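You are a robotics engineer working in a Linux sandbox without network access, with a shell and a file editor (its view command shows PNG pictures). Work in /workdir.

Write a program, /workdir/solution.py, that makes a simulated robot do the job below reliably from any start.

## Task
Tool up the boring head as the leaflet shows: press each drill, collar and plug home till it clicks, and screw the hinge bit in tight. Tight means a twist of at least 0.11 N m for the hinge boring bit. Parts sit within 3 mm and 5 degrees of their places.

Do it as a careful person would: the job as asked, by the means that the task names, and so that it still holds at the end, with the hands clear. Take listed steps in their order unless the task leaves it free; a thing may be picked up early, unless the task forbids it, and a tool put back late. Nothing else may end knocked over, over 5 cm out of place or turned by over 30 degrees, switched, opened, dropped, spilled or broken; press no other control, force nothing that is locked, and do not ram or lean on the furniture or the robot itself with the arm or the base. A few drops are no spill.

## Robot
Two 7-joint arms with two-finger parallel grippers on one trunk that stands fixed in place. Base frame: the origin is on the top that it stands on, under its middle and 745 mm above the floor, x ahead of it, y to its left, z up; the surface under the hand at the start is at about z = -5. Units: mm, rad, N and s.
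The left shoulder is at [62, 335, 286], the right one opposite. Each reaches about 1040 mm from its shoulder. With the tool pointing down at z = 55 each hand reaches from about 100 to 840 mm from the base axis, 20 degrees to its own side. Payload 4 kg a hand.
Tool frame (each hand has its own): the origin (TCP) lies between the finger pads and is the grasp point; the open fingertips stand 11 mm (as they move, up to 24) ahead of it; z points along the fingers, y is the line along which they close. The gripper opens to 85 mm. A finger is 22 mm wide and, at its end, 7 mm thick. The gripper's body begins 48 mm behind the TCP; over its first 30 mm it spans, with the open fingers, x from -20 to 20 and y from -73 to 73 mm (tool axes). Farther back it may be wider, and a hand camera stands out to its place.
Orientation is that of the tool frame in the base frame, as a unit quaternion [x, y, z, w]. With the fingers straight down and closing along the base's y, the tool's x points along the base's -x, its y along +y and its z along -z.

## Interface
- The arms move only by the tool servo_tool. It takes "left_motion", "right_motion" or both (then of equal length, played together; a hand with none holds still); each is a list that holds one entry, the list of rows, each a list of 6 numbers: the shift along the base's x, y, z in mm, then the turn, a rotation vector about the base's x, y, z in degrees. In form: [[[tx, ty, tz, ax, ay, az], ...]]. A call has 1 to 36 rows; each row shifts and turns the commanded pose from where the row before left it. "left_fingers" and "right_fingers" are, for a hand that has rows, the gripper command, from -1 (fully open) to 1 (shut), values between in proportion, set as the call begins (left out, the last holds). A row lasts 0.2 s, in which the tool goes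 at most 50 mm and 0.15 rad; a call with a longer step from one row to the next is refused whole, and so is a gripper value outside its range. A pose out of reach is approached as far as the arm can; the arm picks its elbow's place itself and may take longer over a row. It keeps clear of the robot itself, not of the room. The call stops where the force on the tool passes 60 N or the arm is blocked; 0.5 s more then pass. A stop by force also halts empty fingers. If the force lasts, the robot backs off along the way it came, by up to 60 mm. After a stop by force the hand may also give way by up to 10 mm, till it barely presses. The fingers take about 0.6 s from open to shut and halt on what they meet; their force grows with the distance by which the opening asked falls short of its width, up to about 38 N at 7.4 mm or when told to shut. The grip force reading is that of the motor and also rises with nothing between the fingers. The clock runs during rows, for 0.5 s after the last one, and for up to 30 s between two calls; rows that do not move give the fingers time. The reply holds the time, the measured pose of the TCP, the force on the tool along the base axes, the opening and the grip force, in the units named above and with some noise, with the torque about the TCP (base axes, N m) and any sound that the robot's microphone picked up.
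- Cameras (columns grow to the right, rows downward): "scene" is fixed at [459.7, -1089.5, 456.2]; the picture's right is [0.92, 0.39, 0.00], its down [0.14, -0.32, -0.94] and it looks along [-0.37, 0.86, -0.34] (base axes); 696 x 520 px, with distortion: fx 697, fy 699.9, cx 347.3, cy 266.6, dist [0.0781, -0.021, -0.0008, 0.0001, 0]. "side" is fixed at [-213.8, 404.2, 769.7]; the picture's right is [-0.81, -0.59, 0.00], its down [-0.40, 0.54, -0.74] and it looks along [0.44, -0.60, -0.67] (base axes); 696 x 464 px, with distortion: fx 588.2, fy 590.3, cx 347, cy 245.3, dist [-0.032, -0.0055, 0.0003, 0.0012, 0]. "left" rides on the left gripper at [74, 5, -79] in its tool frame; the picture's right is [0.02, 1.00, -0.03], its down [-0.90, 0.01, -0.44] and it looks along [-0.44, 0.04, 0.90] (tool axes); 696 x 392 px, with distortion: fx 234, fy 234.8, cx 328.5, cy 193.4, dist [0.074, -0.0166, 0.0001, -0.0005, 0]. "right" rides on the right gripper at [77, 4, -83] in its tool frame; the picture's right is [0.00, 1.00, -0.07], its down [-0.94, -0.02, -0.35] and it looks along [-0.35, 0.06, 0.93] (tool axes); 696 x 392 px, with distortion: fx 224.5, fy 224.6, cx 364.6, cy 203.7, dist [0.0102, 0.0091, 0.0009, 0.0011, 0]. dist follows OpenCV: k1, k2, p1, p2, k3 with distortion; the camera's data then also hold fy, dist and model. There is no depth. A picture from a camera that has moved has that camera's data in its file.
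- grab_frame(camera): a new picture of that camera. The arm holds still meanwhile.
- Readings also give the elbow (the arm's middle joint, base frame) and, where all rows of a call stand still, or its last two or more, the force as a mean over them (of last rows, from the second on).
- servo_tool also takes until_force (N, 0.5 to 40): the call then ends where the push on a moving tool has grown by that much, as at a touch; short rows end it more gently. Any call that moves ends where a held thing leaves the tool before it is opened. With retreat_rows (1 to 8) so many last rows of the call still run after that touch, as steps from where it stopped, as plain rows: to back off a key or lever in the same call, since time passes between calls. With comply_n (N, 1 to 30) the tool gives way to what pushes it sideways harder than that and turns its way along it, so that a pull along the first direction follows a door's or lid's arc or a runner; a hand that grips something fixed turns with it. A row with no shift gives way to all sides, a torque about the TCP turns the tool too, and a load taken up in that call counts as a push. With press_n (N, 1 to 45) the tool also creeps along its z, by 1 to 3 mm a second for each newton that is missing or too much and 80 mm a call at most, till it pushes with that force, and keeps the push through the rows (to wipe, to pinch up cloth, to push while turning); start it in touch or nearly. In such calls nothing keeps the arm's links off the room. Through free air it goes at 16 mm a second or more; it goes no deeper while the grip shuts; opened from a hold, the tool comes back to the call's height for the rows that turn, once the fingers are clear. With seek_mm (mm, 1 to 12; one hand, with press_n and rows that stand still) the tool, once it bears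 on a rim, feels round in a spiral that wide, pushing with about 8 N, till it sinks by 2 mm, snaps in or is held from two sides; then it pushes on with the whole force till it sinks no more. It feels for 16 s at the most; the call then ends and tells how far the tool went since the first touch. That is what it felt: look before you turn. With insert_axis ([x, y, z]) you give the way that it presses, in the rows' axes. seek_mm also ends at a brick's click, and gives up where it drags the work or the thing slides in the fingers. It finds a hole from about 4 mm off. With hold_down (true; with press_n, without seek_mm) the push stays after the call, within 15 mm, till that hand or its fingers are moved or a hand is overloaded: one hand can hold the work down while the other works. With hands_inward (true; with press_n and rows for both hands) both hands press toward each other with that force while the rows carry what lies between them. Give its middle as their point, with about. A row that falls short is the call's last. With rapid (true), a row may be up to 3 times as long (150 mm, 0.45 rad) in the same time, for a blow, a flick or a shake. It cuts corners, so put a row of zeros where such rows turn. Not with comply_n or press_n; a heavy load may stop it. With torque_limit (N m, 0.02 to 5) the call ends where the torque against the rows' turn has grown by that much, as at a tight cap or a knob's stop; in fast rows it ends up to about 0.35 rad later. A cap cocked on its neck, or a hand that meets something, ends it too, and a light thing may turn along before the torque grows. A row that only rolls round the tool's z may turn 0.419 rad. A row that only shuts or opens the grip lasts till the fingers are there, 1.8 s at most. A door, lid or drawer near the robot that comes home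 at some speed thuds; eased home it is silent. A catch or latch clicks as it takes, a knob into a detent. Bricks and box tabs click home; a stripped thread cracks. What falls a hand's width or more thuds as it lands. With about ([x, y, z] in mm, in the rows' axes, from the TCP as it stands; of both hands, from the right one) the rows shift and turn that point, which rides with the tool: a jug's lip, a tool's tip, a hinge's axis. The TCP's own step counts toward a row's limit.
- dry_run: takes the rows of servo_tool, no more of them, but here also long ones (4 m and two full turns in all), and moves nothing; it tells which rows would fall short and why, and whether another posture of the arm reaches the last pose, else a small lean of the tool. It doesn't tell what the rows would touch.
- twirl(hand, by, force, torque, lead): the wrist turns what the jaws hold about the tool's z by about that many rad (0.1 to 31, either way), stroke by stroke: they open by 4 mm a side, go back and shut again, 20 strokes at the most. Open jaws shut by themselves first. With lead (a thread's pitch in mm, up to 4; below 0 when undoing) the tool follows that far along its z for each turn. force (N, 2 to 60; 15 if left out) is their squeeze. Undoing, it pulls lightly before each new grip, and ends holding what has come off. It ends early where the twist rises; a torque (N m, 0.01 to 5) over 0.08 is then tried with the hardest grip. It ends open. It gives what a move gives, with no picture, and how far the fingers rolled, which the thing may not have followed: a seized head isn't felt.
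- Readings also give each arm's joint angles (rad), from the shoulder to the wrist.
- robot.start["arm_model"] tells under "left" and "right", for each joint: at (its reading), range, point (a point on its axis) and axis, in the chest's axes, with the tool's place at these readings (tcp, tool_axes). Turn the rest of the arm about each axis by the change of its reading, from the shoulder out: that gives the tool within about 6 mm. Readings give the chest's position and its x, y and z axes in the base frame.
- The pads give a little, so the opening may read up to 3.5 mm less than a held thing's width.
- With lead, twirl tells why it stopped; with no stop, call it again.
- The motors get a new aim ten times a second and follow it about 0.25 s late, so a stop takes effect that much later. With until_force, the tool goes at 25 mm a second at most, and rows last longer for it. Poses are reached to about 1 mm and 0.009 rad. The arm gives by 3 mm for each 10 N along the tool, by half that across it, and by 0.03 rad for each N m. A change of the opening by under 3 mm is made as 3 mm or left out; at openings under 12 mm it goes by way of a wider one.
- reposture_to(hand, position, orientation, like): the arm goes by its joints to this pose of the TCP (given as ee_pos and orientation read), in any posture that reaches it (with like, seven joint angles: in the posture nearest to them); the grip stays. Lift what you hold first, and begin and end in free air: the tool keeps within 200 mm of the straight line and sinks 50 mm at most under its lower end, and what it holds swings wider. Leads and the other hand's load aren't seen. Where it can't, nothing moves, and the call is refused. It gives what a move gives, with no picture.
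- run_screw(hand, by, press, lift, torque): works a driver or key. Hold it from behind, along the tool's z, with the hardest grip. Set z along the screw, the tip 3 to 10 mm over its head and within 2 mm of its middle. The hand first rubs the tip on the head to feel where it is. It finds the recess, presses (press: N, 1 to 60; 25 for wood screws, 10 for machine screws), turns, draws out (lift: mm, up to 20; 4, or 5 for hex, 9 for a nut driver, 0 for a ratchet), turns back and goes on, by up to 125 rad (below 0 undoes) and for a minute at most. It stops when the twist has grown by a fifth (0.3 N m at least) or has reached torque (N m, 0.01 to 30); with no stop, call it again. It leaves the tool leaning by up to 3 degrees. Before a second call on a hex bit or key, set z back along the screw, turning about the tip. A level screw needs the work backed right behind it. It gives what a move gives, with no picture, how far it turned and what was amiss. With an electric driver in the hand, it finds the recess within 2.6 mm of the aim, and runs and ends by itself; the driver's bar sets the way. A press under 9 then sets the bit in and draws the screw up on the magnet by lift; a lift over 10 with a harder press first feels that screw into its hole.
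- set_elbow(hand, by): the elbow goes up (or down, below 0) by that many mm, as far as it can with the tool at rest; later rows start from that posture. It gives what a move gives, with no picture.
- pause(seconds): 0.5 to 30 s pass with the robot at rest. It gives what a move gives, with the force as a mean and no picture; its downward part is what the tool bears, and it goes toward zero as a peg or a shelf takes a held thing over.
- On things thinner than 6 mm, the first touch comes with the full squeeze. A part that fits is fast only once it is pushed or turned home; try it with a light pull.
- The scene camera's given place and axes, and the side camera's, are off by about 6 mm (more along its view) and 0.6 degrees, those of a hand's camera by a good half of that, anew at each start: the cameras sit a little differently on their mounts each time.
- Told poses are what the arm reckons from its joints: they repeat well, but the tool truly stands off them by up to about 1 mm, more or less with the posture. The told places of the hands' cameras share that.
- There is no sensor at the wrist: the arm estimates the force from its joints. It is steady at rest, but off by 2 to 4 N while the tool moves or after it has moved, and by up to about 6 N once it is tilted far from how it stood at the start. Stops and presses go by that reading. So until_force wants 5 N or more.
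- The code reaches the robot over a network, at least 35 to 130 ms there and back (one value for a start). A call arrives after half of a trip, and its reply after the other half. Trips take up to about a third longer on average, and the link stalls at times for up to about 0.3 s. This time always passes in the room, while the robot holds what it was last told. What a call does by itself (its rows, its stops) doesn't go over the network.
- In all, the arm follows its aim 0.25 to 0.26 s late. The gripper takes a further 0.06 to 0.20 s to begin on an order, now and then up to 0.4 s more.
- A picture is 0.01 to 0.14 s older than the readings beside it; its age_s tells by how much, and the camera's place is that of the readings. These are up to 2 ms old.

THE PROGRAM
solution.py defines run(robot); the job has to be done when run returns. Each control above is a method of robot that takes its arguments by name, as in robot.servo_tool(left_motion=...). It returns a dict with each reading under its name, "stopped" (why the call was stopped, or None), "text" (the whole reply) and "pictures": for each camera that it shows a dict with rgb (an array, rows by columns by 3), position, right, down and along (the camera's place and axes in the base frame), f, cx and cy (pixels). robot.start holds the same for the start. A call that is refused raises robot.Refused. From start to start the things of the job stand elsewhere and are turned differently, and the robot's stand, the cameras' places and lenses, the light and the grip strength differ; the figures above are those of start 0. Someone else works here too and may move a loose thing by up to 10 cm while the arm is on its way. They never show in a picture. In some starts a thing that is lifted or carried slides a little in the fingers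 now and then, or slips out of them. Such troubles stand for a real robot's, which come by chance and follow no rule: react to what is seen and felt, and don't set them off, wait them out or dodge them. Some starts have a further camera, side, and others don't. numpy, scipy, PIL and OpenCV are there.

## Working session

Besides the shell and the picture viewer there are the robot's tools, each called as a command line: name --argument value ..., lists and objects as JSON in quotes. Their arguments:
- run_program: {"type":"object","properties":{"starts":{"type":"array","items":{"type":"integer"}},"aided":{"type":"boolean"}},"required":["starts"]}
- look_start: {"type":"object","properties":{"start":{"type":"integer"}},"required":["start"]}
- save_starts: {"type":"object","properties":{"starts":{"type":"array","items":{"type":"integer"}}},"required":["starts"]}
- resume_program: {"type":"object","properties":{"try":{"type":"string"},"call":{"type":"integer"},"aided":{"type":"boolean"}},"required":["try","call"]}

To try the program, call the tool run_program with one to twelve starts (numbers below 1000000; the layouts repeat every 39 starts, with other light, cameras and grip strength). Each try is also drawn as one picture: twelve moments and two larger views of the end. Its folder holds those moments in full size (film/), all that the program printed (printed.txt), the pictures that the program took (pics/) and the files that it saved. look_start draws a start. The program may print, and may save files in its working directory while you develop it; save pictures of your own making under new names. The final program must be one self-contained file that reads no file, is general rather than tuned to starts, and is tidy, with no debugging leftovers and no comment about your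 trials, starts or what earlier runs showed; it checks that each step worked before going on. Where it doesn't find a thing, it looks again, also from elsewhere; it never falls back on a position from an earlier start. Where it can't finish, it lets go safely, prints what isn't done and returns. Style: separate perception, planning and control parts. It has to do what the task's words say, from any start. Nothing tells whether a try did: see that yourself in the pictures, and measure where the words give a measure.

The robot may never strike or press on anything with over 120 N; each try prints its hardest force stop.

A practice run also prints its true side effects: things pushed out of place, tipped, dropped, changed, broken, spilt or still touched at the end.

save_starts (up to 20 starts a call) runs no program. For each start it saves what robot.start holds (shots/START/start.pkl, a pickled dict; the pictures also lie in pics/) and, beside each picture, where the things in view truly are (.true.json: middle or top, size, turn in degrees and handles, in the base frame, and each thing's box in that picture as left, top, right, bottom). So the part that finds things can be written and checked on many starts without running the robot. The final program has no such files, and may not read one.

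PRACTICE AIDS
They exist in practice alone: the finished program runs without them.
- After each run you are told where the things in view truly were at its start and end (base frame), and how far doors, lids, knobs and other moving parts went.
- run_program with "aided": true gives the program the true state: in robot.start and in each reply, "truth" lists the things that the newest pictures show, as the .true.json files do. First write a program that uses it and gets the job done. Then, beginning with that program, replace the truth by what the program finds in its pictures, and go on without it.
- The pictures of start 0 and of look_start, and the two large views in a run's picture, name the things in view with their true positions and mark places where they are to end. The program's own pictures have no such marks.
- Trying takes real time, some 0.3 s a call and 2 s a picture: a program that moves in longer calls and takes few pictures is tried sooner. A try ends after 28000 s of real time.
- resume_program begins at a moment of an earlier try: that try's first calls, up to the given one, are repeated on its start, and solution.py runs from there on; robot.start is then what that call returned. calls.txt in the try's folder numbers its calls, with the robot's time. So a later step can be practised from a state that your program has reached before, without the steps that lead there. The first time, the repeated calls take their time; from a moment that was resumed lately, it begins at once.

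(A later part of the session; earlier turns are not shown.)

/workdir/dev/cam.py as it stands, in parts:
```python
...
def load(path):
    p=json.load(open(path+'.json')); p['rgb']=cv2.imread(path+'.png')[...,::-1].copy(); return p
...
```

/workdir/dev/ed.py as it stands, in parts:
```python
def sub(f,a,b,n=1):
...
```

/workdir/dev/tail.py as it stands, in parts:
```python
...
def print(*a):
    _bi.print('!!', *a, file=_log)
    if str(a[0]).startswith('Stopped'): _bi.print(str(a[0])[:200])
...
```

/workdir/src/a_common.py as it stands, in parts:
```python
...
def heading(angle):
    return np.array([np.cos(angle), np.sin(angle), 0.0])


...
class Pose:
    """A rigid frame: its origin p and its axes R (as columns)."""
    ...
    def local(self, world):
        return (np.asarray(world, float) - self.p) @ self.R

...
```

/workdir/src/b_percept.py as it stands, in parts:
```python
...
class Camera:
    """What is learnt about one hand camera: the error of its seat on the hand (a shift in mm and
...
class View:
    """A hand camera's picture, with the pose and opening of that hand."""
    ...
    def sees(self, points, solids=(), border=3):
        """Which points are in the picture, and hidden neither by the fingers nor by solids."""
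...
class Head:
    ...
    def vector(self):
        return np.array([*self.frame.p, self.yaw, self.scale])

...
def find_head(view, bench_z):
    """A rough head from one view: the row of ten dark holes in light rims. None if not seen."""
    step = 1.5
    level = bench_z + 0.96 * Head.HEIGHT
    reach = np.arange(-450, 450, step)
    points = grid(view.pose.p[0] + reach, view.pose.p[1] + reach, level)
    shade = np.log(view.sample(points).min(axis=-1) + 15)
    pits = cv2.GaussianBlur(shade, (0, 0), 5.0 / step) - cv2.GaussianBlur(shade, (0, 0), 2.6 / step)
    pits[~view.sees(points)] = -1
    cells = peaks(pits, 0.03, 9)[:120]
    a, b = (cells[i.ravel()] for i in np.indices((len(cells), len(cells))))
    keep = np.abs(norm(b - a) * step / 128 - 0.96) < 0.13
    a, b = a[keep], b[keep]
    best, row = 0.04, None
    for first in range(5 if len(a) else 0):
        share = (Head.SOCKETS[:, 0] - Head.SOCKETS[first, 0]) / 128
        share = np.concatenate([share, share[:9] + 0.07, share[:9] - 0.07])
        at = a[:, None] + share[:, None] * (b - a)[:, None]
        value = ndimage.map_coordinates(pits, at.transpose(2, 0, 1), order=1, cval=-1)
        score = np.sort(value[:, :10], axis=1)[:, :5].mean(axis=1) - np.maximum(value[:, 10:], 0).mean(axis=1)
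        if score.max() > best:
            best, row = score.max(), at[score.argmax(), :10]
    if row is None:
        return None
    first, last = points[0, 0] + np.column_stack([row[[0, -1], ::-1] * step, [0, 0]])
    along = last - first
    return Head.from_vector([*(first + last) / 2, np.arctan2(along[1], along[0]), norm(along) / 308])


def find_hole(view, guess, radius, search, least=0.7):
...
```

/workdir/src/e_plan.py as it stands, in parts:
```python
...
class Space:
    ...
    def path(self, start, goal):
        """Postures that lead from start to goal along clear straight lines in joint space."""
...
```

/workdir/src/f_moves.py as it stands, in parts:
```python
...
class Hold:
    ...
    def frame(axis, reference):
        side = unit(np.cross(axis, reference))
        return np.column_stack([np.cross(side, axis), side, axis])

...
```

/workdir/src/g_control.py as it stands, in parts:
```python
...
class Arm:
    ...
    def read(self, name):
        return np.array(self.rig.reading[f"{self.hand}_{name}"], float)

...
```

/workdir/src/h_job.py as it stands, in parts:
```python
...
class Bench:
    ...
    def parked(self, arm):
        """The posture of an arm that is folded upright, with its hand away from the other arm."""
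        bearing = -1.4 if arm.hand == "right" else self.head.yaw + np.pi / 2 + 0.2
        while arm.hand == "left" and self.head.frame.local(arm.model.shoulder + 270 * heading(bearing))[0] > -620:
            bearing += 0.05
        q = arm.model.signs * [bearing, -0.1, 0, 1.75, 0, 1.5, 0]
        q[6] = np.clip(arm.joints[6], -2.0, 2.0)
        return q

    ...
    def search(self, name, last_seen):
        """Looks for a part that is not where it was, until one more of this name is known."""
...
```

```bash
cd /workdir; cat dev/ed.py; export OMP_NUM_THREADS=1 OPENBLAS_NUM_THREADS=1; cat > /tmp/e.py <<'E'
from ed import sub
sub('b','''    """A rough head from one view: the row of ten dark holes in light rims. None if not seen."""''',
'''    """A rough head from one view: the row of ten dark holes in light rims. None unless the view
    shows all of the row and some way beyond both its ends."""''')
sub('b','''    along = last - first
    return Head''','''    along = last - first
    if not view.sees(np.array([first - 0.2 * along, last + 0.2 * along])).all():
        return None
    return Head''')
sub('h',('        bearing = -1.4 if arm.hand == "right"','        q = arm.model.signs'),'''        bearing = -1.4
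        if arm.hand == "left":
            for bearing in self.head.yaw + np.arange(np.pi / 2 + 0.2, np.pi, 0.05):
                if self.head.frame.local(arm.model.shoulder + 270 * heading(bearing))[0] < -620:
                    break
''')
E
PYTHONPATH=dev python3 /tmp/e.py; sed -n 72,88p src/h_job.py
cat > /tmp/h.py <<'E'
exec(open('/workdir/dev/lib.py').read())
seen=set()
for d in sorted(glob.glob('runs/*/log.txt'),reverse=True):
    d=os.path.dirname(d);n=int(d.split('start')[1].split('_')[0])
    m=re.search(r'^# head \[(.*?)\]',open(d+'/log.txt').read(),re.M)
    if n in seen or not m: continue
    seen.add(n);x=np.array(m.group(1).split(),float)
    f=[f[:-4] for f in sorted(glob.glob(d+'/pics/*.png'),key=lambda f:int(os.path.basename(f).split('_')[0])) if not os.path.basename(f).startswith('000_')]
    if not f: seen.discard(n);continue
    mm=json.loads(open(d+'/views.jsonl').readline())
    v=View(load(f[0]),Camera(),Pose(np.array(mm['p']),Rotation.from_quat(mm['q']).as_matrix()),mm['open'])
    H=find_head(v,-5.);print(n,x[:2].round(),H and (H.vector()-x).round(2))
E
timeout 500 python3 /tmp/h.py | sort -n
```

```text
def sub(f,a,b,n=1):
    f='/workdir/src/'+{'a':'a_common','b':'b_percept','c':'c_parts','d':'d_kin','e':'e_plan','f':'f_moves','g':'g_control','h':'h_job','i':'i_fit'}[f]+'.py'
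    s=open(f).read()
    if isinstance(a,tuple):
        i=s.index(a[0]);j=s.index(a[1],i+1) if a[1] else len(s);s=s[:i]+b+s[j:]
    else:
        assert a in s,(f,a);s=s.replace(a,b,n)
    open(f,'w').write(s)
            raise Setback(f"the {arm.hand} arm cannot reach {pose.p.round()}")
        self.move_joints(arm, q, pose)

    def parked(self, arm):
        """The posture of an arm that is folded upright, with its hand away from the other arm."""
        bearing = -1.4
        if arm.hand == "left":
            for bearing in self.head.yaw + np.arange(np.pi / 2 + 0.2, np.pi, 0.05):
                if self.head.frame.local(arm.model.shoulder + 270 * heading(bearing))[0] < -620:
                    break
        q = arm.model.signs * [bearing, -0.1, 0, 1.75, 0, 1.5, 0]
        q[6] = np.clip(arm.joints[6], -2.0, 2.0)
        return q

    def park(self, arm):
        if norm(arm.joints - self.parked(arm)) > 0.3:
            self.move_joints(arm, self.parked(arm))
0 [ 211. -212.] None
1 [ 168. -243.] [-2.11 -0.03  2.21  0.01  0.  ]
2 [ 329. -200.] [-1.7   1.48  1.65 -0.02 -0.02]
3 [ 318. -178.] [-4.18 -6.79 -2.65 -0.    0.01]
4 [230. -76.] [-1.15 -0.27 -0.43 -0.    0.01]
5 [ 242. -233.] [-4.53  0.57  4.92 -0.01 -0.03]
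6 [ 239. -228.] [-2.35  0.71 -1.55 -0.01  0.02]
7 [ 299. -238.] [ 0.48 -0.53  2.89  0.   -0.02]
8 [ 233. -232.] [-2.97  0.49 -6.49  0.01  0.03]
9 [ 275. -264.] [ 4.78  1.87 -4.63  0.   -0.01]
10 [ 213. -210.] [-2.35 -1.69 -1.79  0.01 -0.02]
11 [ 340. -204.] [-2.44  0.18  3.97  0.01 -0.02]
12 [ 296. -158.] [-1.1  -0.01  5.47  0.   -0.01]
13 [ 236. -250.] [-1.89 -1.84 -7.18  0.01  0.02]
14 [ 277. -256.] [ 3.85  1.54 -3.68  0.01  0.01]
15 [ 311. -201.] [-8.5  -1.46  3.8  -0.    0.  ]
16 [266. -95.] [-5.59  3.58  3.84  0.01 -0.02]
17 [ 293. -158.] [-0.46 -2.72  1.67 -0.    0.  ]
18 [ 261. -265.] [-1.8   0.91 -0.36 -0.    0.01]
19 [ 300. -221.] [-1.18 -0.02 -0.21 -0.01 -0.01]
20 [ 195. -219.] [ 6.43 -1.72  3.92  0.   -0.03]
21 [ 224. -147.] [-0.33 -3.57  4.4   0.01 -0.03]
22 [ 286. -238.] [ 1.75 -1.46 -2.9   0.01 -0.01]
23 [ 271. -203.] [-1.55  1.24  1.12 -0.   -0.  ]
24 [ 213. -196.] [ 3.25  3.2   4.35 -0.01 -0.02]
26 [ 259. -272.] [ 1.4  -0.28  0.65 -0.    0.01]
27 [231. -99.] [-2.14  4.95  3.   -0.    0.  ]
28 [ 238. -126.] [-0.92 -1.61 -0.4   0.01 -0.01]
29 [ 218. -216.] [-0.23 -1.88  2.98 -0.01 -0.01]
30 [ 259. -204.] [ 1.32 -0.87 -1.87  0.01  0.01]
31 [ 302. -217.] [-1.42  1.18  2.48  0.   -0.01]
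32 [ 221. -142.] [ 1.4  -3.72  3.04  0.01 -0.  ]
33 [ 279. -173.] [-4.78 -1.86  1.5   0.01 -0.01]
34 [ 276. -143.] [-5.23  1.41  4.95  0.   -0.01]
35 [ 321. -207.] [-2.2   3.02 -1.01 -0.    0.01]
36 [ 302. -174.] [ 3.29  1.27 -4.56 -0.   -0.  ]
37 [ 229. -255.] None
38 [ 307. -217.] [-1.17 -1.91 -4.73  0.01 -0.01]
```

```bash
cd /workdir; cat src/a_common.py src/c_parts.py
```

```text
"""Tools up a boring head: drills, blanking plugs, countersink collars and a hinge bit.

Units are mm, rad, N and s; everything is in the robot's base frame unless said otherwise.
The file has four parts: perception, planning, control, and the job that ties them together.
"""
from contextlib import contextmanager
from dataclasses import dataclass, replace
from functools import lru_cache
from itertools import islice, product

import cv2
import numpy as np
from scipy import ndimage
from scipy.optimize import least_squares
from scipy.spatial.transform import Rotation

UP = np.array([0.0, 0.0, 1.0])


class Setback(Exception):
    """A step did not work out; the job may look again and retry."""


@contextmanager
def tolerated():
    """Reports a setback and goes on."""
    try:
        yield
    except Setback as setback:
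        print(setback)


def unit(v):
    v = np.asarray(v, float)
    return v / np.maximum(np.linalg.norm(v, axis=-1, keepdims=True), 1e-12)


def norm(v):
    return np.linalg.norm(v, axis=-1)


def turn(rotvec):
    return Rotation.from_rotvec(rotvec).as_matrix()


def rotvec_of(matrix):
    return Rotation.from_matrix(matrix).as_rotvec()


def heading(angle):
    return np.array([np.cos(angle), np.sin(angle), 0.0])


def angle_between(a, b):
    return float(np.arccos(np.clip(unit(a) @ unit(b), -1.0, 1.0)))


def swing(a, b):
    """The shortest rotation that takes direction a to direction b."""
    return turn(unit(np.cross(a, b)) * angle_between(a, b))


def axes_about(z):
    """Some right-handed axes (as columns) whose third is z."""
    x = unit(np.cross([0.0, 1.0, 0.0] if abs(z[2]) > 0.7 else UP, z))
    return np.column_stack([x, np.cross(z, x), z])


@dataclass
class Pose:
    """A rigid frame: its origin p and its axes R (as columns)."""
    p: np.ndarray
    R: np.ndarray

    def world(self, local):
        return np.asarray(local, float) @ self.R.T + self.p

    def local(self, world):
        return (np.asarray(world, float) - self.p) @ self.R

    def shifted(self, by):
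        return Pose(self.p + by, self.R)

    def turned(self, rotation, about):
        return Pose(about + rotation @ (self.p - about), rotation @ self.R)


@dataclass
class Solid:
    """A box, or a cylinder about its own z, given by its middle's pose and its half sizes."""
    pose: Pose
    half: np.ndarray
    round: bool = False

    @staticmethod
    def box(frame, low, high):
        low, high = np.asarray(low, float), np.asarray(high, float)
        return Solid(Pose(frame.world((low + high) / 2), frame.R), (high - low) / 2)

    @staticmethod
    def rod(a, b, radius):
        a, b = np.asarray(a, float), np.asarray(b, float)
        half = np.array([radius, radius, norm(b - a) / 2])
        return Solid(Pose((a + b) / 2, axes_about(unit(b - a))), half, True)

    def entry(self, origin, rays):
        """At what multiple of each ray from the origin it enters the solid (inf if it misses)."""
        o, d = self.pose.local(origin), rays @ self.pose.R + 1e-12
        ends = np.stack([(-self.half - o) / d, (self.half - o) / d])
        near, far = ends.min(axis=0).max(axis=-1), ends.max(axis=0).min(axis=-1)
        if self.round:
            a, b = (d[..., :2] ** 2).sum(-1), d[..., :2] @ o[:2]
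            root = np.sqrt(np.maximum(b * b - a * (o[:2] @ o[:2] - self.half[0] ** 2), 0))
            near, far = np.maximum(near, (-b - root) / a), np.minimum(far, (root - b) / a)
        return np.where((near < far) & (near > 0), near, np.inf)


class Obstacles:
    """Solids, stacked for quick distance queries."""
    FAR = 30.0

    def __init__(self, solids):
        self.p = np.array([s.pose.p for s in solids])
        self.R = np.array([s.pose.R for s in solids])
        self.half = np.array([s.half for s in solids])
        self.round = np.array([s.round for s in solids])

    def _distance(self, points, which):
        """Signed distances of points (n by k by 3) from the n solids numbered in `which`."""
        local = np.abs((points - self.p[which, None]) @ self.R[which])
        is_round = self.round[which]
        local[is_round, :, 0] = np.hypot(local[is_round, :, 0], local[is_round, :, 1])
        local[is_round, :, 1] = 0
        out = local - self.half[which, None]
        return norm(np.maximum(out, 0)) + np.minimum(out.max(axis=-1), 0)

    def distances(self, points):
        """Signed distances (solids by points)."""
        return self._distance(points[None], np.arange(len(self.p)))

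    def clearance(self, p, R, groups):
        """The room around sphere groups that ride on each of the tool poses p, R."""
        room = np.full(len(p), self.FAR)
        for group in groups:
            middle = group[:, :3].mean(axis=0)
            bound = (norm(group[:, :3] - middle) + group[:, 3]).max()
            solid, pose = np.nonzero(self.distances(p + R @ middle) < bound + room)
            centres = p[pose, None] + group[:, :3] @ R[pose].transpose(0, 2, 1)
            np.minimum.at(room, pose, (self._distance(centres, solid) - group[:, 3]).min(axis=1))
        return room


BASE = Pose(np.zeros(3), np.eye(3))


class Shape:
    """A turned part as sections (from z, to z, radius, radius, material) along its axis;
    z = 0 is the face that it sits on once it is fitted."""
    ANGLES = np.radians(np.arange(0, 181, 5))

    def __init__(self, sections, scale):
        self.sections = np.array([s[:4] for s in sections], float) * scale
        self.materials = [s[4] for s in sections]
        self.bore = 4.4 * scale if self.materials[0] == "brass" else 0.0
        self.foot, self.top = self.sections[0, 0], self.sections[-1, 1]
        self.middle = (self.foot + self.top) / 2
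        self.corners = np.column_stack([self.sections[:, :2].ravel(), self.sections[:, 2:].ravel()])
        self.radius = self.corners[:, 1].max()
        zs = np.linspace(self.foot, self.top, 200)
        self.balance = np.average(zs, weights=self.radius_at(zs) ** 2)
        slopes = np.radians(np.arange(-25, 26))
        self.lying_slope = slopes[self.height(slopes[:, None], self.balance).argmin()]
        self._trace_edges()

    def radius_at(self, z):
        return np.interp(z, *self.corners.T, 0, 0)

    def height(self, slope, z):
        """How high the axis is at z when the part touches a flat top with this slope."""
        along, r = self.corners.T
        return (r * np.cos(slope) - (along - z) * np.sin(slope)).max(axis=-1)

    def _trace_edges(self):
        """Points and tangents of all edges, and how much each shows from each angle to the axis."""
        points, tangents, ends = [], [], []
        for (z0, z1, r0, r1), side in product(self.sections, (-1, 1)):
            count = int((z1 - z0) / 2.5) + 1
            for share in (np.arange(count) + 0.5) / count:
                points.append([side * (r0 + share * (r1 - r0)), 0, z0 + share * (z1 - z0)])
                tangents.append(np.array([side * (r1 - r0), 0, z1 - z0]) / count)
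            ends.append(len(points))
        rings = [(z, self.radius_at([z - 0.01, z + 0.01]).max()) for z in np.unique(self.sections[:, :2])]
        for z, r in rings + [(self.foot, self.bore)] * bool(self.bore):
            count = 2 * int(r) + 2
            for angle in (np.arange(count) + 0.5) * 2 * np.pi / count:
                points.append(r * heading(angle) + z * UP)
                tangents.append(heading(angle + np.pi / 2) * 2 * np.pi * r / count)
            ends.append(len(points))
        self.edge_starts = [0] + ends[:-1]
        points, tangents = np.array(points), np.array(tangents)
        codes = np.array([self.materials.index(m) + 1 for m in self.materials])
        depths = np.arange(self.top - self.foot, self.foot - self.top, -0.5)
        weights = []
        for angle in self.ANGLES:
            toward = np.array([0, np.sin(angle), np.cos(angle)])
            across = np.cross(tangents, toward)
            probes = (points + [[[-0.5]], [[0.5]]] * unit(across))[:, :, None] + depths[:, None] * toward
            inside = np.hypot(probes[..., 0], probes[..., 1]) < self.radius_at(probes[..., 2])
            first, hit = inside.argmax(axis=2), inside.any(axis=2)
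            x, y, z = np.moveaxis(np.take_along_axis(probes, first[..., None, None], axis=2)[:, :, 0], -1, 0)
            seen = hit * (np.hypot(x, y) >= self.bore) * codes[np.searchsorted(self.sections[:-1, 1], z)]
            hidden = (hit & (depths[first] > 1.0)).all(axis=0)
            weights.append(norm(across) * ~hidden * np.where(seen[0] != seen[1], 1.0, 0.3))
        self.points, self.tangents, self.weights = (np.float32(a) for a in (points, unit(tangents), weights))


def drill_sections(flute, colour):
    return [(-18, 0, 5, 5, "steel"), (0, 4, 7.5, 7.5, "steel"), (4, 16, 8, 8, colour),
            (16, 20, 7.5, 7.5, "steel"), (20, 62, flute, flute, colour)]


SECTIONS = {
    "thick black drill": drill_sections(4.0, "black"), "thin black drill": drill_sections(2.5, "black"),
    "thick orange drill": drill_sections(4.0, "orange"), "thin orange drill": drill_sections(2.5, "orange"),
    "plug": [(-11.5, 0, 5, 5, "blue"), (0, 14.5, 10, 10, "blue")],
    "collar": [(0, 11.5, 10, 10, "brass"), (11.5, 19, 10, 4.8, "brass")],
    "hinge bit": [(-9, 0, 4.6, 4.6, "steel"), (0, 25, 9, 9, "steel"), (25, 39.5, 17.3, 17.3, "black")]}
STEADY = ("plug", "collar")
WARMTH = {"blue": (-9, -0.25), "black": (-0.45, 0.6), "brass": (0.4, 9), "orange": (0.6, 9)}


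@dataclass(eq=False)
class Part:
    """A part with the place of its seating face and the direction of its axis."""
    name: str
    shape: Shape
    p: np.ndarray
    axis: np.ndarray
    score: float = 0.0

    @property
    def centre(self):
        return self.at(self.shape.middle)

    def at(self, z):
        return self.p + z * self.axis

    def vector(self):
        return np.concatenate([self.centre, self.axis])

    @property
    def upright(self):
        return self.axis[2] > 0.97

    def in_frame(self, frame):
        return replace(self, p=frame.local(self.p), axis=self.axis @ frame.R)

    def carried_by(self, frame):
        return replace(self, p=frame.world(self.p), axis=frame.R @ self.axis)

    def solids(self):
        return [Solid.rod(self.at(z0), self.at(z1), max(r0, r1)) for z0, z1, r0, r1 in self.shape.sections]


class Patch:
    """The piece of a view around one place, as a field of edges. Each edge is stored by twice
    its angle, so that it does not matter which of its sides is the darker one."""

    def __init__(self, view, centre, half, solids):
        self.eye = Pose(view.pose.p, axes_about(unit(centre - view.pose.p)))
        distance = norm(centre - view.pose.p)
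        self.step = 0.6 * distance / view.focal[0]
        self.zoom, self.n = distance / self.step, 2 * int(half / self.step / 2)
        span = np.arange(-self.n, self.n + 1) * self.step
        points = self.eye.world(grid(span, span, distance))
        self.tones = cv2.GaussianBlur(tones(view.sample(points)) - view.camera.cast, (0, 0), 1.1)
        clear = view.sees(points[::2, ::2], border=2).astype(np.float32)
        self.clear = cv2.erode(cv2.resize(clear, points.shape[:2]), np.ones((5, 5)))
        self.solids = [s for s in solids if (s.entry(self.eye.p, points[::8, ::8] - self.eye.p) < 1 + 25 / distance).any()]
        depth = np.full(clear.shape, 9.0)
        for solid in self.solids:
            depth = np.minimum(depth, solid.entry(self.eye.p, points[::2, ::2] - self.eye.p))
        self.depth = cv2.erode(cv2.resize(np.float32(depth * distance), points.shape[:2]), np.ones((3, 3)))
        gy, gx = np.gradient(self.tones, axis=(0, 1))
        energy = (gx * gx + gy * gy).sum(axis=-1)
        floor = 5 * np.median(energy) + 1e-4
        strength = self.clear / (0.5 * energy + cv2.GaussianBlur(energy, (0, 0), 3.0) + floor)
        self.edges = np.dstack([(gy * gy - gx * gx).sum(axis=-1), -2 * (gx * gy).sum(axis=-1)]) * strength[..., None]
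        self.spread(0)

    def spread(self, blur):
        edges = cv2.GaussianBlur(self.edges, (0, 0), blur / self.step) if blur else self.edges
        self.field = np.float32(np.dstack([edges, self.clear, self.depth]))

    def read(self, image, local):
        pixels = np.float32(local[..., :2] * (self.zoom / local[..., 2:]) + self.n)
        return cv2.remap(image, pixels, None, cv2.INTER_LINEAR)

    def support(self, local, tangents):
        """How well edges run along the tangents at the points (in eye axes), and which are in sight."""
        a, b, clear, depth = np.moveaxis(self.read(self.field, local), -1, 0)
        x, y = tangents[..., 0], tangents[..., 1]
        front = local[..., 2] < depth + 2
        return front * (a * (x * x - y * y) + 2 * b * x * y) / (x * x + y * y + 1e-6), front * clear

    def frames(self, shape, xs):
        """The origins and axes, in eye axes, of a shape at poses xs, each with its y toward the eye."""
        centre, axis = self.eye.local(xs[:, :3]), xs[:, 3:] @ self.eye.R
        side = unit(np.cross(axis, centre) + 1e-9)
        axes = np.stack([side, np.cross(axis, side), axis], axis=1)
        angle = np.arccos(np.clip(-(axis * unit(centre)).sum(axis=1), -1, 1))
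        return np.float32(centre - shape.middle * axis)[:, None], np.float32(axes), angle

    def outline(self, shape, xs):
        """The supported, the visible and the whole length of each edge of a shape at poses xs (middle and axis)."""
        origin, axes, angle = self.frames(shape, xs)
        weights = shape.weights[np.rint(angle / shape.ANGLES[1]).astype(int)]
        value, seen = self.support(origin + shape.points @ axes, shape.tangents @ axes)
        return np.add.reduceat([weights * value, weights * seen, weights], shape.edge_starts, axis=2)


def climb(patches, score, xs, freedom, blurs, tidy=lambda xs: xs):
    """A random search for the best-scoring vector, on ever sharper edges."""
    rng = np.random.default_rng(0)
    for blur in blurs:
        for patch in patches:
            patch.spread(blur)
        keep = 3 + int(6 * blur)
        for size in np.array([1.0, 0.7, 0.5, 0.35] + [0.2, 0.12, 0.08] * (blur == 0)) * (0.6 + blur):
            values = np.concatenate([score(some) for some in np.array_split(xs, len(xs) // 1000 + 1)])
            best = xs[np.argsort(-values)[:keep]]
            tries = np.repeat(best, 90 // len(best), axis=0)
            xs = np.vstack([best, tidy(tries + rng.normal(size=tries.shape) * freedom * size)])
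    values = score(xs)
    return xs[values.argmax()], float(values.max())


FREE, LEVEL, UPRIGHT = np.ones(6), np.array([1, 1, 0, 1, 1, 0]), np.array([1, 1, 0, 0, 0, 0])


def outline_score(patches, shape, xs):
    """The share of an outline that lies on edges; support that is spread over all its edges counts most."""
    found, seen, whole = np.sum([patch.outline(shape, xs) for patch in patches], axis=0)
    found, seen = np.sqrt(np.maximum(found * seen, 0)).sum(axis=1), seen.sum(axis=1) + 1e-6
    return found ** 2 / seen / (np.maximum(seen, 0.45 * whole.sum(axis=1)) + 15.0 * len(patches))


def fit_part(patches, name, shape, seeds, freedom, blurs=(2.2, 1.0, 0)):
    """The pose near the seeds at which a part's outline lies best on the edges."""
    def tidy(xs):
        axes = unit(xs[:, 3:]) if freedom[5] else np.hstack([unit(xs[:, 3:5]) * np.sqrt(1 - xs[:, 5:] ** 2), xs[:, 5:]])
        return np.hstack([xs[:, :3], axes])

    lever = np.repeat([1, 2 / (shape.top - shape.foot)], 3)
    x, score = climb(patches, lambda xs: outline_score(patches, shape, xs), np.reshape(seeds, (-1, 6)),
                     freedom * lever, blurs, tidy)
    return Part(name, shape, x[:3] - shape.middle * x[3:], x[3:], score)


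def patches_at(views, centre, half, solids, most=5):
    """Patches from the views that show a place best and from different sides."""
    if not views:
        return []
    probes = centre + 8 * np.array([heading(a) for a in np.arange(5) * 1.257])
    merits = np.array([view.sees(probes, solids, 8).mean() ** 2 * view.focal[0] / norm(view.pose.p - centre) for view in views])
    sides = unit([view.pose.p - centre for view in views])
    patches = []
    while len(patches) < most and merits.max() > 0.15:
        best = merits.argmax()
        patches.append(Patch(views[best], centre, half, solids))
        merits *= np.clip(0.5 + norm(sides - sides[best]), 0, 1)
        merits[best] = 0
    return patches


def colours_agree(patches, part):
    """Whether the main material of a part has the colour that it should have, and is darker than its
    surroundings if it is black."""
    shape = part.shape
    main = np.argmax(shape.sections[:, 2] * 100 + shape.sections[:, 1] - shape.sections[:, 0])
    z0, z1, radius, _ = shape.sections[main]
    radius *= 0.7 if len(set(shape.materials)) == 1 else 1
    spots = np.float32([radius * heading(a) + z * UP for a in np.radians(range(45, 136, 15))
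                        for z in np.linspace(z0, z1, 5)[1:-1]])
    warmth, contrast = [], []
    for patch in patches:
        origin, axes, _ = patch.frames(shape, part.vector()[None])
        tone = np.median(patch.read(patch.tones, origin + spots @ axes)[0], axis=0)
        warmth.append(tone[1])
        contrast.append(tone[0] - np.percentile(patch.tones[..., 0], 70))
    low, high = WARMTH[shape.materials[main]]
    part.note = np.median(warmth), np.median(contrast)
    return low < np.median(warmth) < high and (shape.materials[main] != "black" or np.median(contrast) < -0.05)


def surface_below(points, solids):
    """The places on top of the solids that lie under points, and the numbers of those solids."""
    points = np.array(points, float)
    level, number = np.full(points.shape[:-1], -999.0), np.zeros(points.shape[:-1], int)
    for i, solid in enumerate(solids):
        if abs(solid.pose.R[2, 2]) > 0.999:
            local = np.abs(solid.pose.local(points)[..., :2])
            over = norm(local) < solid.half[0] if solid.round else (local < solid.half[:2]).all(axis=-1)
            over &= solid.pose.p[2] + solid.half[2] > level
            level, number = np.where(over, solid.pose.p[2] + solid.half[2], level), np.where(over, i, number)
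    points[..., 2] = level
    return points, number


def find_in_hole(patches, name, shape, hole, _):
    return fit_part(patches, name, shape, [*(hole + shape.middle * UP), *UP], 0.5 * UPRIGHT, (0,))


def propped_poses(shape, places, solids):
    """The poses (middle and axis) in which an edge props a part up that balances over one of these places."""
    corner, span = places.mean(axis=0) - 110, np.arange(0, 221, 2.0)
    relief = surface_below(corner + grid(span, span), solids)[0][..., 2]
    z = np.linspace(shape.foot + 0.1, shape.top - 0.1, 16)
    r, slopes = shape.radius_at(z), np.radians(np.arange(-80, 81, 4))[:, None]
    out = (z - shape.balance) * np.cos(slopes) + r * np.sin(slopes)
    up = (z - shape.balance) * np.sin(slopes) - r * np.cos(slopes)
    poses = []
    for angle in np.arange(32) * np.pi / 16:
        cells = np.rint(((places - corner)[:, None, None, :2] + out[..., None] * heading(angle)[:2]) / 2).astype(int)
        levels = relief[cells[..., 1], cells[..., 0]]
        heights = (levels - up).max(axis=-1)
        bearing = levels - up > heights[..., None] - 1.5
        stable = np.where(bearing, levels, -999).max(axis=-1) > np.where(bearing, levels, 999).min(axis=-1) + 2
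        stable &= heights <= ndimage.minimum_filter1d(heights + 0.7, 5)
        place, slope = np.nonzero(stable & (np.abs(slopes[:, 0] - shape.lying_slope) > 0.09) & (np.abs(slopes[:, 0]) < 1.35))
        axes = np.cos(slopes[slope]) * heading(angle) + np.sin(slopes[slope]) * UP
        middles = np.column_stack([places[place, :2], heights[place, slope]]) + (shape.middle - shape.balance) * axes
        poses += list(np.hstack([middles, axes]))
    poses = np.reshape(poses, (-1, 6))
    cores = poses[:, None, :3] + (z[1::2, None] - shape.middle) * poses[:, None, 3:]
    room = Obstacles(solids).distances(cores.reshape(-1, 3)).min(axis=0).reshape(-1, 8)
    return list(poses[(room > np.minimum.reduce([r, z - shape.foot, shape.top - z])[1::2] - 3).all(axis=1)])


def find_resting(patches, name, shape, spot, solids):
    """The likeliest way in which this part lies, stands or leans near a spot."""
    length = shape.top - shape.foot
    reach = 4.5 * int(2 + length / 16)
    span = np.arange(-reach, reach + 1, 4.5)
    places = surface_below(spot + grid(span, span).reshape(-1, 3), solids)[0]

    def seeds(slope, count):
        lift = shape.height(slope, shape.middle) * UP
        return [[*(place + lift), *(np.cos(slope) * heading(a) + np.sin(slope) * UP)]
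                for place in places for a in np.arange(count) * 2 * np.pi / count]

    def rests(part):
        rims = part.p + shape.points @ axes_about(part.axis).T
        gaps = np.sort(Obstacles(solids).distances(rims).min(axis=0))
        return gaps[len(gaps) // 12] > -2.5 and gaps[0] < 3.0

    fits = [fit_part(patches, name, shape, seeds(shape.lying_slope, 12 + int(length / 2)), LEVEL)]
    for slope in [np.pi / 2] + [-np.pi / 2] * bool(length < 60):
        fits.append(fit_part(patches, name, shape, seeds(slope, 1), UPRIGHT))
    for fit in fits:
        fit.score -= 0.0 if rests(fit) else 0.16
    best = max(fits, key=lambda fit: fit.score)
    tipped = seeds(-np.pi / 4, 12) if length < 30 else []
    free = fit_part(patches, name, shape, [best.vector()] + tipped + propped_poses(shape, places, solids), FREE)
    differs = angle_between(free.axis, best.axis) > 0.07 or norm(free.centre - best.centre) > 3
    return free if differs and free.score > best.score + 0.025 and rests(free) else best


def find_again(views, part, solids):
    """Where exactly close views show a known part; None if it is no longer there."""
    patches = [Patch(view, part.centre, 22 + part.shape.top - part.shape.middle, solids) for view in views]
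    seeds = part.vector() + np.pad(grid(range(-6, 7, 3), range(-6, 7, 3)).reshape(-1, 3), ((0, 0), (0, 3)))
    found = fit_part(patches, part.name, part.shape, seeds, UPRIGHT if abs(part.axis[2]) > 0.97 else LEVEL)
    dbg('again', part.name, round(found.score, 2), found.centre - part.centre, np.degrees(angle_between(found.axis, part.axis)).round(1))
    least = 0.42 if part.upright and part.name in STEADY else 0.22
    plain = found.score > least + 0.08 and norm(found.centre - part.centre) < 3
    if found.score < least or not plain and not colours_agree(patches, found):
        return None
    # A small error of height looks like a shift along the line of sight, so such a shift is not believed.
    sight = unit(found.centre - views[-1].pose.p)
    back = np.clip((part.centre - found.centre) @ sight * sight[2], -1.5, 1.5) / sight[2]
    return replace(found, p=found.p + back * sight * [1, 1, 0])


def is_gone(views, part, solids):
    """Whether the views show clearly that a part is no longer where it was."""
    patches = patches_at(views, part.centre, 62, solids)
    return len(patches) > 1 and fit_part(patches, part.name, part.shape, part.vector(), FREE, (1.0, 0)).score < 0.15


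def is_in_place(views, part, solids):
    """Whether the views show an upright part, by its outline and its colour, just where it should be."""
    patches = patches_at(views, part.centre + 15 * UP, 62, solids)
    if not patches:
        return False
    found = find_in_hole(patches, part.name, part.shape, part.p, solids)
    dbg('in place', part.name, round(found.score, 2), colours_agree(patches, found), round(norm(found.p - part.p), 1))
    return found.score > 0.17 and norm(found.p - part.p) < 3 and colours_agree(patches, found)


def find_in_hand(view, held):
    """Where a part (in the tool frame) has slid to between the pads: the part itself if it shows
    no clear change, None if it is not seen."""
    down = unit(view.tool.R[2] * [-1, 0, -1])
    ways = np.array([down, np.cross([0, 1, 0], down), [0, 1, 0]])
    pads, length = np.array([0.0, 0.0, 18.0]), held.shape.top - held.shape.foot
    patch = Patch(view, view.tool.world(held.centre + length / 8 * down), 22 + length / 2, [])

    def slid(xs):
        turns = turn(xs[:, 3:] * [0, 0.05, 0])
        return pads + turns @ (held.centre - pads) + xs[:, :3] @ ways, turns @ held.axis

    def score(xs):
        centre, axis = slid(xs)
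        fit = outline_score([patch], held.shape, np.hstack([view.tool.world(centre), axis @ view.tool.R.T]))
        return fit - np.minimum(np.abs(xs), 8) @ [0.003, 0.012, 0.01, 0.008]

    freedom, play = np.array([1, 1, 0.4, 0.7]), np.array([2, 1.5, 1.2, 1.0])
    _, unmoved = climb([patch], score, np.zeros((1, 4)), freedom, (0.6, 0), lambda xs: np.clip(xs, -play, play))
    seeds = [[a, b, 0, c] for a in np.arange(-6, 0.7 * length, 2) for b in (-4, 0, 4) for c in range(-10, 11, 2)]
    x, best = climb([patch], score, np.array(seeds), freedom, (1.5, 0.6, 0))
    dbg('in hand', held.name, round(unmoved, 2), round(best, 2), x)
    if best < max(unmoved + 0.08, 0.2):
        return held if unmoved > 0.2 else None
    (centre,), (axis,) = slid(x[None])
    return replace(held, p=centre - held.shape.middle * axis, axis=axis)


def odd_spots(views, area, solids, parts):
    """The places in an area (a grid of 2.5 mm) where the tops of the furniture look unlike
    their surroundings from all sides, the oddest first."""
    points, numbers = surface_below(area, solids)
    inner = (ndimage.minimum_filter(numbers, 3) == ndimage.maximum_filter(numbers, 3)) & (points[..., 2] < 100)
    total, weights = np.zeros((2, *numbers.shape), np.float32)
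    for view in views:
        rays = view.pose.p - points
        merit = view.focal[0] * rays[..., 2] ** 2 / norm(rays) ** 3
        seen = inner & (merit > 0.12) & (rays[..., 2] > 0)
        seen[seen] = view.sees(points[seen] + UP, solids + parts, 6)
        seen = ndimage.binary_erosion(seen | ~inner) & inner
        tone = tones(view.sample(points, cv2.GaussianBlur(view.rgb, (0, 0), 1.0)))
        for number, box in enumerate(ndimage.find_objects((numbers + 1) * seen)):
            if box:
                mine = seen[box] & (numbers[box] == number)
                usual = np.median(tone[box][mine], axis=0)
                for _ in range(2):
                    trust = np.float32(mine / (0.05 + norm(tone[box] - usual) ** 2))[..., None]
                    sums = cv2.blur(cv2.blur(np.dstack([tone[box] * trust, trust]), (19, 19)), (19, 19))
                    usual = sums[..., :3] / (sums[..., 3:] + 1e-6)
                total[box] += mine * merit[box] * np.minimum(norm((tone[box] - usual) * [0.5, 1, 1]), 0.6)
                weights[box] += mine * merit[box]
    oddness = cv2.GaussianBlur(total, (0, 0), 2.0) / (cv2.GaussianBlur(weights, (0, 0), 2.0) + 0.1)
    odd_spots.last = oddness, weights
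    return points[tuple(peaks(oddness, 0.15, 9).T)]


@dataclass
class Tray:
    """One of the two blocks that the tools come in; its frame lies mid-way on its top."""
    frame: Pose
    scale: float

    @property
    def solid(self):
        return Solid.box(self.frame, np.multiply([-85, -60, -26], self.scale), np.multiply([85, 60, 0], self.scale))

    @property
    def places(self):
        """Where it may have holes."""
        return self.frame.world(grid([-55, 0, 55], [-32, 32]).reshape(-1, 3) * self.scale)


def find_tray(views, head, side):
    """Fits the tray beyond one end of the head (side -1 or 1) by the edges of its top; None if not seen."""
    guess = head.frame.world([325 * side, 0, (26.5 - Head.HEIGHT) * head.scale])
    patches = patches_at(views, guess, 150, head.solids(), 6)
    rim = [([x, y, 0], [1, 0, 0]) for x in range(-80, 81, 8) for y in (-60, 60)]
    rim += [([x, y, 0], [0, 1, 0]) for x in (-85, 85) for y in range(-56, 57, 8)]
    points, tangents = np.moveaxis(np.array(rim) * head.scale, 1, 0)

    def score(xs):
        axes = turn(-xs[:, 3:] * UP)
        found, seen = np.sum([p.support(p.eye.local(xs[:, None, :3] + points @ axes), tangents @ axes @ p.eye.R)
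                              for p in patches], axis=(0, 3))
        return found / (seen + 20)

    if not patches:
        return None
    seeds = [[*(guess + shift), head.yaw] for shift in grid(range(-30, 31, 3), range(-30, 31, 3)).reshape(-1, 3)]
    x, quality = climb(patches, score, np.array(seeds), np.array([1, 1, 0, 0.01]), (2.0, 0.8, 0))
    return Tray(Pose(x[:3], turn(UP * x[3])), head.scale) if quality > 0.3 else None
```

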